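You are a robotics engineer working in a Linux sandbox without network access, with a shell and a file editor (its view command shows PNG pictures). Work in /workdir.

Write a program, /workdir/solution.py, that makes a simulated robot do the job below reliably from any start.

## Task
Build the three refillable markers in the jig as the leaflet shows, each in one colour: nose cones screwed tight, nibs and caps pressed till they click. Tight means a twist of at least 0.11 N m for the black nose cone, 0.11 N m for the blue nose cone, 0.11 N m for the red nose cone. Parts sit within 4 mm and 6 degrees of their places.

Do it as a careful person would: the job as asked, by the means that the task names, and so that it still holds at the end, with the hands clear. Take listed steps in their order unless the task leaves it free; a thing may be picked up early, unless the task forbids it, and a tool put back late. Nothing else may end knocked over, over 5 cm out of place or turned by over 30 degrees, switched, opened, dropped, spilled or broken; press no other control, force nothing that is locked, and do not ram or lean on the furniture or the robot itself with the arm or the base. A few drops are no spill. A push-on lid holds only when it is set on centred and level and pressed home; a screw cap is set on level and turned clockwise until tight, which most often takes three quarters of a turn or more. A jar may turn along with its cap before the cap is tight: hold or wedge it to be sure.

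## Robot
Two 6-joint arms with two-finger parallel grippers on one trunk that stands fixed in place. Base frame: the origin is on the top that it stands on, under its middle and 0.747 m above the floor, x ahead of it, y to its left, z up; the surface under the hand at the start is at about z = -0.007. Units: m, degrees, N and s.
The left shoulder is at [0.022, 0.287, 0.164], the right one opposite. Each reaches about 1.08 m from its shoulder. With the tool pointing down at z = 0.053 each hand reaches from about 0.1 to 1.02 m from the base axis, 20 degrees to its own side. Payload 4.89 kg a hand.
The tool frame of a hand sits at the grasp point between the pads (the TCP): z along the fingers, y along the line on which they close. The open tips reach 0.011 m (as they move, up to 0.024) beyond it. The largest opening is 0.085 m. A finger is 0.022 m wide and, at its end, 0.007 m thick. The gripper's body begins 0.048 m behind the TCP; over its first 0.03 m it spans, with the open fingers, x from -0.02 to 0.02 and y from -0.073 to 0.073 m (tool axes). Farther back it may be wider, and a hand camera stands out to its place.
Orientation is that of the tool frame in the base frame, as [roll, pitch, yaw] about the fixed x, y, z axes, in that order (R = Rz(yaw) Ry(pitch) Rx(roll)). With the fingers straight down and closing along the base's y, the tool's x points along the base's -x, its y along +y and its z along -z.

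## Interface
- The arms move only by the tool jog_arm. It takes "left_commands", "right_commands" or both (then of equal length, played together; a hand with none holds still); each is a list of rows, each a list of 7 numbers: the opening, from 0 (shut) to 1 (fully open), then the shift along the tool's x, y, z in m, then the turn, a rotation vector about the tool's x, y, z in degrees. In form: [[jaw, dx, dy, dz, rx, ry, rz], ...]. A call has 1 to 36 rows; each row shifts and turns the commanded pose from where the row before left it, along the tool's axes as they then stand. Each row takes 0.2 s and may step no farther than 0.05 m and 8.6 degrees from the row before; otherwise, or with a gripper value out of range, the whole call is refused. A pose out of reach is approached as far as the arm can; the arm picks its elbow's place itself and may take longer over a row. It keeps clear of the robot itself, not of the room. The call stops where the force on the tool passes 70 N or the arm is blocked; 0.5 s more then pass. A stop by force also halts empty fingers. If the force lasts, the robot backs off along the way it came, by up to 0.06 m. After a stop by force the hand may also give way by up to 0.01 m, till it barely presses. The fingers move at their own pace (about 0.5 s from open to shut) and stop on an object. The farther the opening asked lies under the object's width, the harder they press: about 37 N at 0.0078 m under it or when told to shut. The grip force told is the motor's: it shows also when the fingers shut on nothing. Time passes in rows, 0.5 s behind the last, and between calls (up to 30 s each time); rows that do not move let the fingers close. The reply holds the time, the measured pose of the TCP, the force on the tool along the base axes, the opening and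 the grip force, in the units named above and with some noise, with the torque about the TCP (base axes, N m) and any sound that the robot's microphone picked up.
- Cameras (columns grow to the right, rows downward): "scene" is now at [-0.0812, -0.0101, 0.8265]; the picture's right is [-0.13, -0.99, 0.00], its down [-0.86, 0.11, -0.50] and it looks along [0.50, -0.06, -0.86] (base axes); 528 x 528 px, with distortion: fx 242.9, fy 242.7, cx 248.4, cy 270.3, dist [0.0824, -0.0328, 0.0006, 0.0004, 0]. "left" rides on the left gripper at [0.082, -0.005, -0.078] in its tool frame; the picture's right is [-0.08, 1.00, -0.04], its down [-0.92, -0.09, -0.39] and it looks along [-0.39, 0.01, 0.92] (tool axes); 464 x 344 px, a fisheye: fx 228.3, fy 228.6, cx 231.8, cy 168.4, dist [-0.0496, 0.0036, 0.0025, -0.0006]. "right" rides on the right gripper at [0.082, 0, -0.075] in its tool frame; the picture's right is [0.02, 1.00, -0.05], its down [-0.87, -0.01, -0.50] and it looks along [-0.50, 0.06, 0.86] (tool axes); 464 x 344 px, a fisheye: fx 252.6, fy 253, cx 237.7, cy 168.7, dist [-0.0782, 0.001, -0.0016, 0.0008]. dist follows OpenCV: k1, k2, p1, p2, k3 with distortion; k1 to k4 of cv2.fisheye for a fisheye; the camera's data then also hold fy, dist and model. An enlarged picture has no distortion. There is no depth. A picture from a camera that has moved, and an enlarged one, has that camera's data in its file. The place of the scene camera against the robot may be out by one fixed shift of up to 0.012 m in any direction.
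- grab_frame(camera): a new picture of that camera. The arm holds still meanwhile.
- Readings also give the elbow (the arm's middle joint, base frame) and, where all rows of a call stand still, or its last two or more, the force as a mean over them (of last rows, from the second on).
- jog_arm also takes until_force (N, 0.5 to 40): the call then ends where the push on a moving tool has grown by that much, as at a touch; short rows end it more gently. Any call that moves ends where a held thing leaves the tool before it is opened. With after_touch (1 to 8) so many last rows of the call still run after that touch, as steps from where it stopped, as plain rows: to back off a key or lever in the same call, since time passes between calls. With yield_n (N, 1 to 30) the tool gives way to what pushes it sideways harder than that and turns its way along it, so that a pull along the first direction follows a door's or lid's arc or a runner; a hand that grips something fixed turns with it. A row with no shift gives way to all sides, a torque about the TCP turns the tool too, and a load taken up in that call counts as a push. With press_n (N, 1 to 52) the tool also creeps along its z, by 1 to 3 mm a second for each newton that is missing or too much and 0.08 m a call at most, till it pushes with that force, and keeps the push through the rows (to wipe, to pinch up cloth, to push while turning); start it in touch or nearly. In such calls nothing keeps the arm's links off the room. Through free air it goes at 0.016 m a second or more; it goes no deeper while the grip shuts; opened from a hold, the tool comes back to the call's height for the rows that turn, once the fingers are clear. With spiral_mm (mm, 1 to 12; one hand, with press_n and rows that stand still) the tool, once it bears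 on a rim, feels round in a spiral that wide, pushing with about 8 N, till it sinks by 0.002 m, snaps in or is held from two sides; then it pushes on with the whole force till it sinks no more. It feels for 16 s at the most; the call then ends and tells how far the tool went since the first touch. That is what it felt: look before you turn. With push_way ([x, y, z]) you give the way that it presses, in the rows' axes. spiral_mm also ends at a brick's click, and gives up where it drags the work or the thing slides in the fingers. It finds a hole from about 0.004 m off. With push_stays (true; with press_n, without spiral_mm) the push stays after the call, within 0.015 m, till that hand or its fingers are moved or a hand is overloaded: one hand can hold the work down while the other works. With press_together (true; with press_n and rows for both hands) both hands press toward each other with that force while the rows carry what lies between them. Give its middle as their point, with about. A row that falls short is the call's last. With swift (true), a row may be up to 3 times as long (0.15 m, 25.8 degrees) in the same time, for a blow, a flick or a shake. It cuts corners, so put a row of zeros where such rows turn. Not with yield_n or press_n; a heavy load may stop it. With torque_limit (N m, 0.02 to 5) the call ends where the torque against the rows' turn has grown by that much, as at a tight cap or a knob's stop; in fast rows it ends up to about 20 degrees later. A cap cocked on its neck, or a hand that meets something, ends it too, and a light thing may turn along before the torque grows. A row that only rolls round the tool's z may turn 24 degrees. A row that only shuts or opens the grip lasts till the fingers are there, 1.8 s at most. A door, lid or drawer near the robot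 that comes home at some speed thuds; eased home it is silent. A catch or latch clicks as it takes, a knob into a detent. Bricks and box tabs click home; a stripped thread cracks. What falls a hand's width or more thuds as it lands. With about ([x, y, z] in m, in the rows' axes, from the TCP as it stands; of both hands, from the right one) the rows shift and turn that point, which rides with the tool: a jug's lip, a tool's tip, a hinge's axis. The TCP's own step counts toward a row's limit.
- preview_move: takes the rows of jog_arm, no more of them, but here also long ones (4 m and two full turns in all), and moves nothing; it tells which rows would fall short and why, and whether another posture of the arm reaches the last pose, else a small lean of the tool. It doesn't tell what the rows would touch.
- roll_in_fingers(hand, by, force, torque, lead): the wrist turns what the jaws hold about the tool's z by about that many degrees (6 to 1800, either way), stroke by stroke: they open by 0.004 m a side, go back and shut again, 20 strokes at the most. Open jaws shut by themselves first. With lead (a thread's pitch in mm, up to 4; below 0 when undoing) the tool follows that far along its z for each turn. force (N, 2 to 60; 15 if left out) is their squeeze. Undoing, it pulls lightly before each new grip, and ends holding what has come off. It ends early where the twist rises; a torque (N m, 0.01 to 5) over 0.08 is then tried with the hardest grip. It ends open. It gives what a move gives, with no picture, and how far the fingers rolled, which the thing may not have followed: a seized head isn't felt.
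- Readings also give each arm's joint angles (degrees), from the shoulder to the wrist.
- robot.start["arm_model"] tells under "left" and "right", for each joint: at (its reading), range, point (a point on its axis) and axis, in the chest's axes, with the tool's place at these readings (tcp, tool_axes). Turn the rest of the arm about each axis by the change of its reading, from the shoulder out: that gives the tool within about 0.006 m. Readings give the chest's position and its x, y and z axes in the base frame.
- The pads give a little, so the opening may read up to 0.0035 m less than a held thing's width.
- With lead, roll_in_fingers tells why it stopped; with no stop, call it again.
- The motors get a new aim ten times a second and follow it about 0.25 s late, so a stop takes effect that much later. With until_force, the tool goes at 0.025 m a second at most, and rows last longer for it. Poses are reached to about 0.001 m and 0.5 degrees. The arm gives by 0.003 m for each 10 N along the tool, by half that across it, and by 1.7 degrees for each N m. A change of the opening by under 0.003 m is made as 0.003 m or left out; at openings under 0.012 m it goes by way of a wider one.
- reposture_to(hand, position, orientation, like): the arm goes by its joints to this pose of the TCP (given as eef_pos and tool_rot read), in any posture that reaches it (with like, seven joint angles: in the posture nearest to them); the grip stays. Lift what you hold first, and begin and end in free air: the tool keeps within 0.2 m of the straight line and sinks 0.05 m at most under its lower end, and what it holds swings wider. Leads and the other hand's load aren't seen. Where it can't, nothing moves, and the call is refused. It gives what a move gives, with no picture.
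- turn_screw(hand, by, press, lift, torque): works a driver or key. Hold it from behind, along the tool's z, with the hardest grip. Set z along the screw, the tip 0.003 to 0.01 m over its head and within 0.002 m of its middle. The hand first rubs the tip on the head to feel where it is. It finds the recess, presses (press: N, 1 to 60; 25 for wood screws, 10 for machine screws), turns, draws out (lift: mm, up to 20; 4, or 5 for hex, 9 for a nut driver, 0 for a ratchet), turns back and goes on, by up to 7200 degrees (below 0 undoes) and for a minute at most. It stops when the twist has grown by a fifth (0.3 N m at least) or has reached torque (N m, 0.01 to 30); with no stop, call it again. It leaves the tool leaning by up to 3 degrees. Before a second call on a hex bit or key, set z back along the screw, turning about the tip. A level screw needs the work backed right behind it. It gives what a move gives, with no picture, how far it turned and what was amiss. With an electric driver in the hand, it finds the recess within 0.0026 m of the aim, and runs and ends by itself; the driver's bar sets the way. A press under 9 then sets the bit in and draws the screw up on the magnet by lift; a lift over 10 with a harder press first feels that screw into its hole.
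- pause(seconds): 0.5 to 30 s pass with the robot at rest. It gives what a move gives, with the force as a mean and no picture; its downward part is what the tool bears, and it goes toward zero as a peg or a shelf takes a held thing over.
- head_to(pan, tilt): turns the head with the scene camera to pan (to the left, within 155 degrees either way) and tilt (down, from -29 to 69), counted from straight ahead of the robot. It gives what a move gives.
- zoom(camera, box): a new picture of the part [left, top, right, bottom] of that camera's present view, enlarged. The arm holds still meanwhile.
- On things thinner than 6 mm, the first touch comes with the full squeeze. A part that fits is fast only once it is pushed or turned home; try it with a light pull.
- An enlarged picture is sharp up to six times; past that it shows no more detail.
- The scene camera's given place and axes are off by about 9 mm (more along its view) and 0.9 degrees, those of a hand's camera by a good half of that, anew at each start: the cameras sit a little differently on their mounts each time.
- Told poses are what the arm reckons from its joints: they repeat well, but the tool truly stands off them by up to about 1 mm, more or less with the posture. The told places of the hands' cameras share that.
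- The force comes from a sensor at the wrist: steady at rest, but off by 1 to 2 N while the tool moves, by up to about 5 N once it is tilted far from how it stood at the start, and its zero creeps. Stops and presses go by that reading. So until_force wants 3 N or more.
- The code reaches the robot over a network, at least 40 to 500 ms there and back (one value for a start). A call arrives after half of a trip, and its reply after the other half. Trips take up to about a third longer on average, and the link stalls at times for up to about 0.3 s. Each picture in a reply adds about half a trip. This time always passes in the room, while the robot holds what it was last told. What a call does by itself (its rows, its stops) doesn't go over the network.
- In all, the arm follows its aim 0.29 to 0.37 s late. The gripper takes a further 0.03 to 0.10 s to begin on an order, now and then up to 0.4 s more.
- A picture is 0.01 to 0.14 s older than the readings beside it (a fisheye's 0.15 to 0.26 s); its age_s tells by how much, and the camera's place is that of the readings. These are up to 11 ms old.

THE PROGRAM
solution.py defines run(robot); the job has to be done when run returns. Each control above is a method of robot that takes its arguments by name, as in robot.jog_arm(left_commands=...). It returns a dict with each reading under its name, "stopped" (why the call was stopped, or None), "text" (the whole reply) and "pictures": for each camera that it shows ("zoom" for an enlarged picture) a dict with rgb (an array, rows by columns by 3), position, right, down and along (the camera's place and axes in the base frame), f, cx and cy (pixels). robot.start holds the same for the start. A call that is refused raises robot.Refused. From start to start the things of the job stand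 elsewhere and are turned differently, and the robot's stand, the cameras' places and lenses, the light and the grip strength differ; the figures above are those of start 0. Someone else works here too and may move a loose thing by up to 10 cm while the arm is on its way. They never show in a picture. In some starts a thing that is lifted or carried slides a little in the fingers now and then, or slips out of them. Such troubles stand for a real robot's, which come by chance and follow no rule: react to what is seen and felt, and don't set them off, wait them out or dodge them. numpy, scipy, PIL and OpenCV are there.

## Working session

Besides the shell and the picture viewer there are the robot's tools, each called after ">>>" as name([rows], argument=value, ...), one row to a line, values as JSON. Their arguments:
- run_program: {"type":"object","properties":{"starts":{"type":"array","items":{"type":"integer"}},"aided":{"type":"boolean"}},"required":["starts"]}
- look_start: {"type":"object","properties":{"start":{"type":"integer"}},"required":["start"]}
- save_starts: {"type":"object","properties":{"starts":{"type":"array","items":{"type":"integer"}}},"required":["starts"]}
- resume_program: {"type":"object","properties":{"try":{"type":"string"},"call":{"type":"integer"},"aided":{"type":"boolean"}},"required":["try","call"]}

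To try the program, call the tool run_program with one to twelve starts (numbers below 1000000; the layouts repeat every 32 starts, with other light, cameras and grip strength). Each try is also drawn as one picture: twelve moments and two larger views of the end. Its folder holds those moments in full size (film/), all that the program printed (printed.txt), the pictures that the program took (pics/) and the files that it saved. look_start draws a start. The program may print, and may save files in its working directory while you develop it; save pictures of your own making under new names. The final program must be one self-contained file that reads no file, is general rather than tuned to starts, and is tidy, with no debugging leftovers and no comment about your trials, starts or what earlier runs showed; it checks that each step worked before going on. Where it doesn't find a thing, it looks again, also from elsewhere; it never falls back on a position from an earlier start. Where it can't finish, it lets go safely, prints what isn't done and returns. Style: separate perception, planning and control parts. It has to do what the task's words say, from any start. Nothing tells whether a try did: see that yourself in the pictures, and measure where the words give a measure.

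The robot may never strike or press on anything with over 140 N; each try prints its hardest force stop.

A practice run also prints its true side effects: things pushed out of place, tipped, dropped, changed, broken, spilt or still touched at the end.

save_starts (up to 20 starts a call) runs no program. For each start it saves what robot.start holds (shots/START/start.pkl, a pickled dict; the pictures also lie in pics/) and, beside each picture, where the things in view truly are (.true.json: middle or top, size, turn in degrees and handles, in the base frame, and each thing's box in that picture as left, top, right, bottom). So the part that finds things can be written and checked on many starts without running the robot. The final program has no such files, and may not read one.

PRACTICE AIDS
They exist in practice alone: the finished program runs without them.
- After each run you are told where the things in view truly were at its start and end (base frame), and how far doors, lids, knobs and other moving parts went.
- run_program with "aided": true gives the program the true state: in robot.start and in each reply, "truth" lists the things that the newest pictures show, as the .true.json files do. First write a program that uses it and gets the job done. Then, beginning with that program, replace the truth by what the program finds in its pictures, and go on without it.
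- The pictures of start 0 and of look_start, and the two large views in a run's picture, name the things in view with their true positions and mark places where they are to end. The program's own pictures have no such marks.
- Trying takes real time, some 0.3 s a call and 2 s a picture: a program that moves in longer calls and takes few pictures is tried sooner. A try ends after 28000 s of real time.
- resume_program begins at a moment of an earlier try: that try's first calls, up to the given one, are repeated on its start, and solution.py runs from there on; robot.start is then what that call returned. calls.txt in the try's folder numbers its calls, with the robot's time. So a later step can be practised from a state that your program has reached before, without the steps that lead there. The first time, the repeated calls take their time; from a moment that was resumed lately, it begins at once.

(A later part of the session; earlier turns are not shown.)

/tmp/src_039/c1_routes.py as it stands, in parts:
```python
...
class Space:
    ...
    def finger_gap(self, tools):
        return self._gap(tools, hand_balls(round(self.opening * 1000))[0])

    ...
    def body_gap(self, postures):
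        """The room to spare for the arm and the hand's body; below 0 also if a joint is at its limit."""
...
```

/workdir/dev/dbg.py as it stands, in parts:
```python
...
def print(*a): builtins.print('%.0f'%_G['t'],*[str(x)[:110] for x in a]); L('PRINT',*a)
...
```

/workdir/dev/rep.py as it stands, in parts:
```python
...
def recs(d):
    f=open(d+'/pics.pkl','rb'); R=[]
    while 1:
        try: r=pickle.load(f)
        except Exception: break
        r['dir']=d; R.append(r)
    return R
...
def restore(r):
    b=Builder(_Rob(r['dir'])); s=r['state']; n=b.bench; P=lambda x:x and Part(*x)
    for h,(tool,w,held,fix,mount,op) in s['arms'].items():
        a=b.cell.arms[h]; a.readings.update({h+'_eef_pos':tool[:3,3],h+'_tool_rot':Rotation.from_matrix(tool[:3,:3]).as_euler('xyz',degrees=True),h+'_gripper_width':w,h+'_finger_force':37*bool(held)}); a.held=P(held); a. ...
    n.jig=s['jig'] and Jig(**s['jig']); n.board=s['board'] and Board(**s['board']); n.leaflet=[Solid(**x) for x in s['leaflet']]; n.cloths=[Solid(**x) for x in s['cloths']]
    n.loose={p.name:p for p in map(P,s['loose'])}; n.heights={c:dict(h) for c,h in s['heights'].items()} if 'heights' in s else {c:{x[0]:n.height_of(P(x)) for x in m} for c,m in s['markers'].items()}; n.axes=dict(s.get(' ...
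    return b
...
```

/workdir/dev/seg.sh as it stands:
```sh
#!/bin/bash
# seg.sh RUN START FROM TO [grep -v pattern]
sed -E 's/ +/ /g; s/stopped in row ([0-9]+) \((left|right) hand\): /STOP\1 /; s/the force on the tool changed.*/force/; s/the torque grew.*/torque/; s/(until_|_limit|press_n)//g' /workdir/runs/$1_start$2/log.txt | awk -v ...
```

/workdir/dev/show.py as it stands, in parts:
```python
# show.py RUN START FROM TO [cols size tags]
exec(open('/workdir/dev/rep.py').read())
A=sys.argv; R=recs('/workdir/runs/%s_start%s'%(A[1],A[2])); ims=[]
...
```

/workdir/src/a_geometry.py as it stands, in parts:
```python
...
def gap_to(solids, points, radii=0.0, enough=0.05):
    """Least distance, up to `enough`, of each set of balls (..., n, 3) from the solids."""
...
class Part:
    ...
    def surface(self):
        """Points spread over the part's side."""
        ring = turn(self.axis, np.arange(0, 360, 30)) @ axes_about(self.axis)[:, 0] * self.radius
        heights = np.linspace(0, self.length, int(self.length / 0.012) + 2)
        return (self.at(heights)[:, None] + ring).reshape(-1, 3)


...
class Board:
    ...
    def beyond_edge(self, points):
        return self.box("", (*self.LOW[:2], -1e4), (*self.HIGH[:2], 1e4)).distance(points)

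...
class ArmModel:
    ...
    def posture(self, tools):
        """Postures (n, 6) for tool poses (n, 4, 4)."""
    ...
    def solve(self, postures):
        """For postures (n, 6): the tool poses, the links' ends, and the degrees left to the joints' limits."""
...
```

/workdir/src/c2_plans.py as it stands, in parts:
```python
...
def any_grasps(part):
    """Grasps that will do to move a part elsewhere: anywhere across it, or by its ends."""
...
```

```bash
cd /workdir && cmp solution.py /tmp/solution_039.py; grep -n "black nib" runs/040_start79/log.txt | sed -E 's/ +/ /g' | cut -c1-200 | head -26; grep -E "> reach.*black nib" runs/040_start74/log.txt | sed -E 's/ +/ /g' | cut -c1-180; W=150 dev/seg.sh 040 74 618 628 "pic|fit_|locate"
```

```text
57: 76.8 #42 best_set black nib 0.96 [0.454 0.039 0.004] black cone 0.73 [ 0.438 -0.212 0.013] black cap 0.69 [ 0.411 -0.143 0.012]
800:1046.6 #504 > inspect <black nib [0.4542 0.0388 0.0038] ax[-0.14 -0.99 0. ] err[-2.8 2.8 8.8] tilt90>
803:1050.2 #506 locate [0.5686 <black nib [ 0.4571 0.0363 -0.0048] ax[-0.16 -0.99 0. ] err[0.1 0.3 0.2] tilt90>]
806:1058.3 #508 locate [0.5575 <black nib [ 0.4572 0.0361 -0.0049] ax[-0.14 -0.99 0. ] err[0.2 0.1 0.1] tilt90>]
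807:1058.3 #508 < inspect [<black nib [ 0.4572 0.0361 -0.0049] ax[-0.14 -0.99 0. ] err[0.2 0.1 0.1] tilt90> [pic99 pic100]] cpu1.2
808:1058.3 #508 > make_room <black nib [ 0.4572 0.0361 -0.0049] ax[-0.14 -0.99 0. ] err[0.2 0.1 0.1] tilt90>
811:1058.3 #508 PRINT black nib: the fingers cannot get at it
813:1058.3 #508 > inspect <black nib [ 0.4572 0.0361 -0.0049] ax[-0.14 -0.99 0. ] err[0.2 0.1 0.1] tilt90>
816:1063.2 #510 locate [0.6471 <black nib [ 0.4576 0.0361 -0.0049] ax[-0.15 -0.99 0. ] err[0.6 0.1 0.1] tilt90>]
819:1069.7 #512 locate [0.7507 <black nib [ 0.4576 0.0363 -0.0047] ax[-0.15 -0.99 0. ] err[0.6 0.3 0.3] tilt90>]
820:1069.7 #512 < inspect [<black nib [ 0.4576 0.0363 -0.0047] ax[-0.15 -0.99 0. ] err[0.6 0.3 0.3] tilt90> [pic101 pic102]] cpu1.1
821:1069.7 #512 > make_room <black nib [ 0.4576 0.0363 -0.0047] ax[-0.15 -0.99 0. ] err[0.6 0.3 0.3] tilt90>
824:1069.7 #512 PRINT black nib: the fingers cannot get at it
854:1103.0 #527 best_set black nib 0.95 [0.455 0.039 0.004] black cap 0.74 [ 0.41 -0.142 0.012]
858:1103.0 #527 > inspect <black nib [0.4547 0.0391 0.0038] ax[-0.15 -0.99 0. ] err[-2.3 3.1 8.8] tilt90>
861:1117.3 #529 locate [0.7662 <black nib [ 0.4575 0.036 -0.0051] ax[-0.15 -0.99 0. ] err[ 0.5 -0. -0.1] tilt90>]
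864:1123.9 #531 locate [0.5289 <black nib [ 0.4586 0.0365 -0.0056] ax[-0.16 -0.99 0. ] err[ 1.6 0.5 -0.6] tilt90>]
865:1123.9 #531 < inspect [<black nib [ 0.4586 0.0365 -0.0056] ax[-0.16 -0.99 0. ] err[ 1.6 0.5 -0.6] tilt90> [pic112 pic113]] cpu1.2
866:1123.9 #531 > make_room <black nib [ 0.4586 0.0365 -0.0056] ax[-0.16 -0.99 0. ] err[ 1.6 0.5 -0.6] tilt90>
869:1123.9 #531 PRINT black nib: the fingers cannot get at it
871:1123.9 #531 > inspect <black nib [ 0.4586 0.0365 -0.0056] ax[-0.16 -0.99 0. ] err[ 1.6 0.5 -0.6] tilt90>
874:1128.8 #533 locate [0.7405 <black nib [ 0.4573 0.0362 -0.0049] ax[-0.15 -0.99 0. ] err[0.3 0.2 0.1] tilt90>]
877:1133.7 #535 locate [0.7227 <black nib [ 0.4573 0.036 -0.0048] ax[-0.15 -0.99 0. ] err[0.3 0. 0.2] tilt90>]
878:1133.7 #535 < inspect [<black nib [ 0.4573 0.036 -0.0048] ax[-0.15 -0.99 0. ] err[0.3 0. 0.2] tilt90> [pic114 pic115]] cpu1.1
879:1133.7 #535 > reach left <G c11.0 m6.0 w33 MOVE> <black nib [ 0.4573 0.036 -0.0048] ax[-0.15 -0.99 0. ] err[0.3 0. 0.2] tilt90> [pic114 pic115]
881:1153.1 #536 > confirm left <black nib [ 0.4573 0.036 -0.0048] ax[-0.15 -0.99 0. ] err[0.3 0. 0.2] tilt90> [pic114 pic115]
1181.7 #563 > reach right <G c5.5 m6.0 w10 MOVE> <black nib [ 0.1776 -0.4495 0.0085] ax[ 1. -0.06 0. ] err[-0.4 -0.5 -0.5] tilt90> [pic108 pic109]
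1211.4 #575 > reach right <G c6.8 m6.0 w10 MOVE> <black nib [ 0.1776 -0.4488 0.0085] ax[ 1. -0.05 0. ] err[-0.4 0.2 -0.5] tilt90> [pic111 pic112]
1279.3 #603 > reach right <G c7.5 m6.0 w10 MOVE> <black nib [ 0.1775 -0.4493 0.0087] ax[ 1. -0.06 0.01] err[-0.5 -0.3 -0.3] tilt90> [pic123 pic124]
1306.9 #615 > reach right <G c7.1 m6.0 w10 MOVE> <black nib [ 0.1781 -0.4491 0.0087] ax[ 1. -0.04 0.01] err[ 0.1 -0.1 -0.3] tilt90> [pic126 pic127]
1346.9 #633 > reach left <G c1.1 m6.0 w10 > <black nib [ 0.2265 -0.4171 0.0087] ax[ 1. -0. 0.] err[ 0.5 -0.1 -0.3] tilt90> [pic129 pic130]
 #618 < confirm [ .0031 .0012 -.0002]
 #619 jog r 2 [.1906 -.4497 .0587] -23.1 F [.3 -1.0 -.8] M -.07 w .0217 .0
 #620 jog r 12 {force: 4} [.1908 -.4499 .0286] -23.1 F [.9 -1.1 -1.0] M -.06 w .0217 .0
 #620 < reach <G c7.1 m6.0 w10 MOVE>
 #620 > lift right <G c7.1 m6.0 w10 MOVE> <black nib [ .178 -.4492 .0085] ax[ 1. -.05 .01] err[-. -.2 -.5] tilt90>
 #621 jog r 2 [.191 -.4499 .0288] -23.1 F [.6 -1.3 -.3] M -.12 w .0087 43.0
 #622 jog r 4 [.1912 -.4498 .0637] -23.1 F [.7 -.8 -1.4] M -.07 w .0087 42.6
 #622 > lay_down right [ .2393 -.4172 .0288] .02187
 #623 jog r 5 [.2391 -.4172 .0632] -15.9 F [.1 -.9 -1.4] M -.07 w .0087 42.3
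 #624 jog r 2 [.2391 -.4172 .0632] -16.1 F [.2 -.7 -1.4] M -.05 w .0087 42.9
 #625 jog r 2 [.2399 -.4172 .0643] -16.1 F [.4 -.8 -1.7] M -.05 w .0087 42.5
 #626 jog r 2 [.2388 -.4175 .0642] -16.1 F [.6 -1.2 -1.4] M -.1 w .0087 43.0
 #627 jog r 18 {force: 4} [.2397 -.4178 .0289] -16.1 F [.7 -.9 -.3] M -.07 w .0087 43.4 STOP18 force
 #627 > let_go right .02187
 #628 jog r 2 [.2397 -.4178 .0288] -16.1 F [.6 -1.1 -.7] M -.07 w .0217 .1
```

```bash
cd /workdir && export OMP_NUM_THREADS=1 && W=170 dev/seg.sh 040 79 536 546 "pic|fit_|locate"; grep -n "def leaflet_solids" -B3 -A10 src/a_geometry.py; grep -n "whim\|cloth_give" src/*.py | cut -c1-170; cat > /tmp/t51.py <<'EOF'
exec(open('/workdir/dev/rep.py').read())
R={r['n']:r for r in recs('/workdir/runs/040_start79') if 'n' in r}
for n in (101,116):
  b=restore(R[n]); part=b.bench.loose['black nib']; print(part.centre,b.bench.board.beyond_edge(part.centre),[(s.name,s.skin,round(float(gap_to([s],part.surface())),4)) for s in b.bench.leaflet])
  for h,arm in b.cell.arms.items():
    space=b.cell.space(arm,[part.name]); G=any_grasps(part); out=[]
    ground=[s for s in space.solids if s.name=='table']; things=[replace(s, skin=s.skin + np.clip(gap_to([s], part.surface()), -0.002, 0)) for s in space.solids if s not in ground]
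    P=arm.model.posture(np.array([g.tool for g in G])); sl=arm.model.solve(P)[2]
    for g,p,s in zip(G,P,sl):
        if s<0: continue
        fg=min(replace(space,solids=things,opening=o).finger_gap([g.tool])[0] for o in(g.opening,g.width))
        if fg>-0.003: out.append((round(fg,4),round(replace(space,opening=g.opening).body_gap([p])[0],4),round(s,1),round(g.width,4),round(g.cost,1),p.round(3).tolist()))
    out.sort(key=lambda o:-min(o[0]*4,o[1]))
    for o in out[:18:3]: print(h,*o)
EOF
timeout 500 python3 /tmp/t51.py
```

```text
 #536 jog l 18 [.4503 .0359 .052] -141.8 F [-1.2 .0 2.0] M -.01 w .0452 .0
 #537 < confirm [ .0002 -.0002 .0002]
 #538 jog l 2 [.4493 .0359 .0469] -141.7 F [-1.0 -.1 2.1] M -.01 w .0452 .0
 #539 jog l 2 [.4493 .0358 .046] -141.7 F [-.9 -.2 1.7] M .0 w .0452 .0
 #540 jog l 2 [.4502 .0366 .0467] -141.8 F [-1.0 -.1 1.8] M -.01 w .0452 .0
 #541 jog l 12 {force: 4} [.4495 .0368 .0159] -141.7 F [-1.0 -.1 1.9] M .01 w .0452 .0
 #542 jog l 2 [.4495 .036 .0167] -141.7 F [-1.1 -.2 1.6] M .01 w .0452 .0
 #542 < reach <G c11.0 m6.0 w33 MOVE>
 #542 > lift left <G c11.0 m6.0 w33 MOVE> <black nib [ .4575 .0362 -.0048] ax[-.15 -.99 . ] err[.5 .2 .2] tilt90>
 #543 jog l 2 [.4495 .036 .0168] -141.7 F [-1.1 -.5 1.8] M .02 w .0308 19.9
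 #544 jog l 4 [.4493 .0362 .0514] -141.7 F [-1.3 -.3 .5] M -.01 w .0308 20.7
 #544 > lay_down left [.4095 .0133 .0263] .04499
 #545 jog l 18 [.4099 .0131 .0618] -45.7 F [.3 .3 .7] M .01 w .0308 20.5
 #546 jog l 2 [.4099 .0131 .0618] -45.7 F [.1 .4 .7] M .02 w .0308 20.4
347-LEAFLET_FACE = pose((-0.0965, 0, 0.004), turn(Y, 30))  # from the middle of its foot; the face is an A3 sheet
348-
349-
350:def leaflet_solids(frame):
351-    return [box("leaflet", frame @ LEAFLET_FACE, (-0.002, -0.213, -0.004), (0.006, 0.213, 0.305)),
352-            box("leaflet", frame, (-0.097, -0.213, 0), (0.1, 0.213, 0.004)),
353-            box("leaflet", frame, (0.02, -0.06, 0), (0.1, 0.06, 0.2))]
354-
355-
356-FULL_OPENING = 0.085
357-PAD_HALF_WIDTH = 0.011
358-PAD_LENGTH = 0.0375
359-
360-
src/a_geometry.py:532:        self.cloth_give = 0.0  # how deep the hand may brush into cloth
src/a_geometry.py:554:        solids += [replace(cloth, skin=-self.cloth_give) for cloth in self.cloths]
src/c1_routes.py:19:    whim: float = 0.0  # grows with each failed attempt: plans vary more, and make do with less room
src/c2_plans.py:7:    gaps[slack < 1.5 - 0.5 * space.whim] = -1
src/c2_plans.py:12:    return np.where(gaps > gap, costs + space.whim * RANDOM.random(len(costs)), np.inf)
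src/c2_plans.py:31:    costs += space.whim * RANDOM.random(len(tools))
src/c2_plans.py:128:        fine = np.flatnonzero(above_ground & (gaps > 0.0007 - 0.0008 * space.whim))
src/d_control.py:146:        self.whim = 0.0
src/d_control.py:153:        solids = [replace(solid, skin=solid.skin + (0.013 - 0.002 * self.whim if solid.name == "arm" else 0.04))
src/d_control.py:155:        return Space(arm.model, self.bench.solids(without) + solids, min(arm.width, FULL_OPENING), arm.held, self.whim)
src/e1_scout.py:168:        for least in (0.25, 0.45 - 0.04 * self.cell.whim):
src/e1_scout.py:229:        if fit_outlines([part.moved(motion)], [picture], free / 10, 0.0005, hiders).match < 0.5 - 0.1 * self.cell.whim:
src/e1_scout.py:238:        if not arm.squeezes or score < 0.22 - 0.05 * self.cell.whim:
src/e2_builder.py:23:                self.cell.whim = min(attempt, 3)
src/e2_builder.py:36:        self.bench.cloth_give = 0.0
src/e2_builder.py:85:            self.bench.cloth_give = give
[ 0.4572  0.0361 -0.0049] 0.013705194833069728 [('leaflet', 0.002, 0.0007), ('leaflet', 0.002, 0.0033), ('leaflet', 0.002, 0.05)]
left -0.0003 0.0193 27.6 0.033 2.1 [0.449, 0.036, 0.016, -19.297, 16.196, -141.378]
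left -0.0009 0.0045 26.1 0.033 1.7 [0.451, 0.036, 0.016, -11.137, 8.526, -142.876]
left -0.0011 -0.0035 36.5 0.033 1.7 [0.451, 0.036, 0.016, -11.137, 8.526, 37.124]
left -0.0013 0.0133 31.7 0.0319 2.9 [0.45, 0.035, 0.016, -14.919, 20.276, -127.478]
left -0.0015 0.0045 26.1 0.033 1.7 [0.451, 0.036, 0.016, -11.137, 8.526, -142.876]
left -0.0019 0.0093 43.8 0.033 1.2 [0.456, 0.036, 0.014, -0.013, -0.033, 33.788]
right -0.0003 -0.0032 25.3 0.033 2.1 [0.449, 0.036, 0.016, -19.876, -15.469, 143.662]
right -0.0009 0.0045 24.3 0.033 1.7 [0.451, 0.036, 0.016, -11.363, -8.219, 144.715]
right -0.0011 -0.0035 43.8 0.033 1.7 [0.451, 0.036, 0.016, -11.363, -8.219, -35.285]
right -0.0015 0.0045 24.3 0.033 1.7 [0.451, 0.036, 0.016, -11.363, -8.219, 144.715]
right -0.0013 -0.0064 11.8 0.0319 2.9 [0.45, 0.035, 0.016, -22.903, -10.268, 157.199]
right -0.0019 0.0093 52.0 0.033 1.2 [0.456, 0.036, 0.014, 0.025, -0.025, -32.48]
[ 0.4573  0.036  -0.0048] 0.013809889349612026 [('leaflet', 0.002, 0.0006), ('leaflet', 0.002, 0.0031), ('leaflet', 0.002, 0.05)]
left -0.0005 0.0191 27.2 0.033 2.1 [0.45, 0.036, 0.016, -19.424, 16.038, -141.817]
left -0.001 0.0045 25.7 0.033 1.7 [0.451, 0.036, 0.016, -11.203, 8.435, -143.293]
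left -0.0012 -0.0038 36.5 0.033 1.7 [0.451, 0.036, 0.016, -11.203, 8.435, 36.707]
left -0.0012 0.0136 31.8 0.0319 2.9 [0.45, 0.035, 0.017, -15.077, 20.156, -127.921]
left -0.0016 -0.0038 36.5 0.033 1.7 [0.451, 0.036, 0.016, -11.203, 8.435, 36.707]
left -0.002 -0.0032 47.4 0.033 1.4 [0.458, 0.036, 0.015, 5.086, -3.205, 31.709]
right -0.0005 -0.0029 25.8 0.033 2.1 [0.45, 0.036, 0.016, -19.757, -15.62, 143.247]
right -0.001 0.0045 24.7 0.033 1.7 [0.451, 0.036, 0.016, -11.299, -8.305, 144.318]
right -0.0012 -0.0038 43.7 0.033 1.7 [0.451, 0.036, 0.016, -11.299, -8.305, -35.682]
right -0.0016 0.0045 24.7 0.033 1.7 [0.451, 0.036, 0.016, -11.299, -8.305, 144.317]
right -0.0012 -0.0064 12.2 0.0319 2.9 [0.45, 0.035, 0.017, -22.822, -10.445, 156.789]
right -0.002 -0.0032 55.1 0.033 1.4 [0.458, 0.036, 0.015, 5.154, 3.094, -31.318]
```

```bash
cd /workdir && cmp solution.py /tmp/solution_039.py && echo same && cat src/*.py | cmp - solution.py && echo srcsame && wc -l solution.py && ls runs | tail -30
```

```text
same
srcsame
2166 solution.py
036_start33
036_start35
036_start36
036_start38
036_start39
036_start40
036_start41
036_start43
036_start44
036_start45
036_start46
036_start63
037_start63
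038_start63
039_start70
039_start74
039_start79
039_start80
039_start81
039_start82
039_start83
039_start84
039_start85
039_start86
039_start91
039_start95
040_start74
040_start79
040_start85
040_start95
```

```bash
cd /workdir && ls runs/039_start74 runs/039_start74/film; cat runs/039_start74/printed.txt; echo ----; cat runs/039_start91/printed.txt; echo ----; cat runs/039_start95/printed.txt
```

```text
runs/039_start74:
calls.txt
film
film.png
pics
printed.txt
solution.py

runs/039_start74/film:
00_0s.png
01_44s.png
02_120s.png
03_179s.png
04_259s.png
05_357s.png
06_552s.png
07_758s.png
08_944s.png
09_1110s.png
10_1367s.png
11_1551s.png
black nib: the fingers met something on their way down
black nib: the black nib is no longer where it was
black cap: the black cap is no longer where it was
All three markers are built.
----
All three markers are built.
----
blue barrel: the fingers met something on their way down
blue barrel: the fingers met something on their way down
blue barrel: the fingers met something on their way down
blue barrel: the fingers met something on their way down
blue barrel: the blue barrel is nowhere to be seen
blue barrel: the fingers met something on their way down
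All three markers are built.
```

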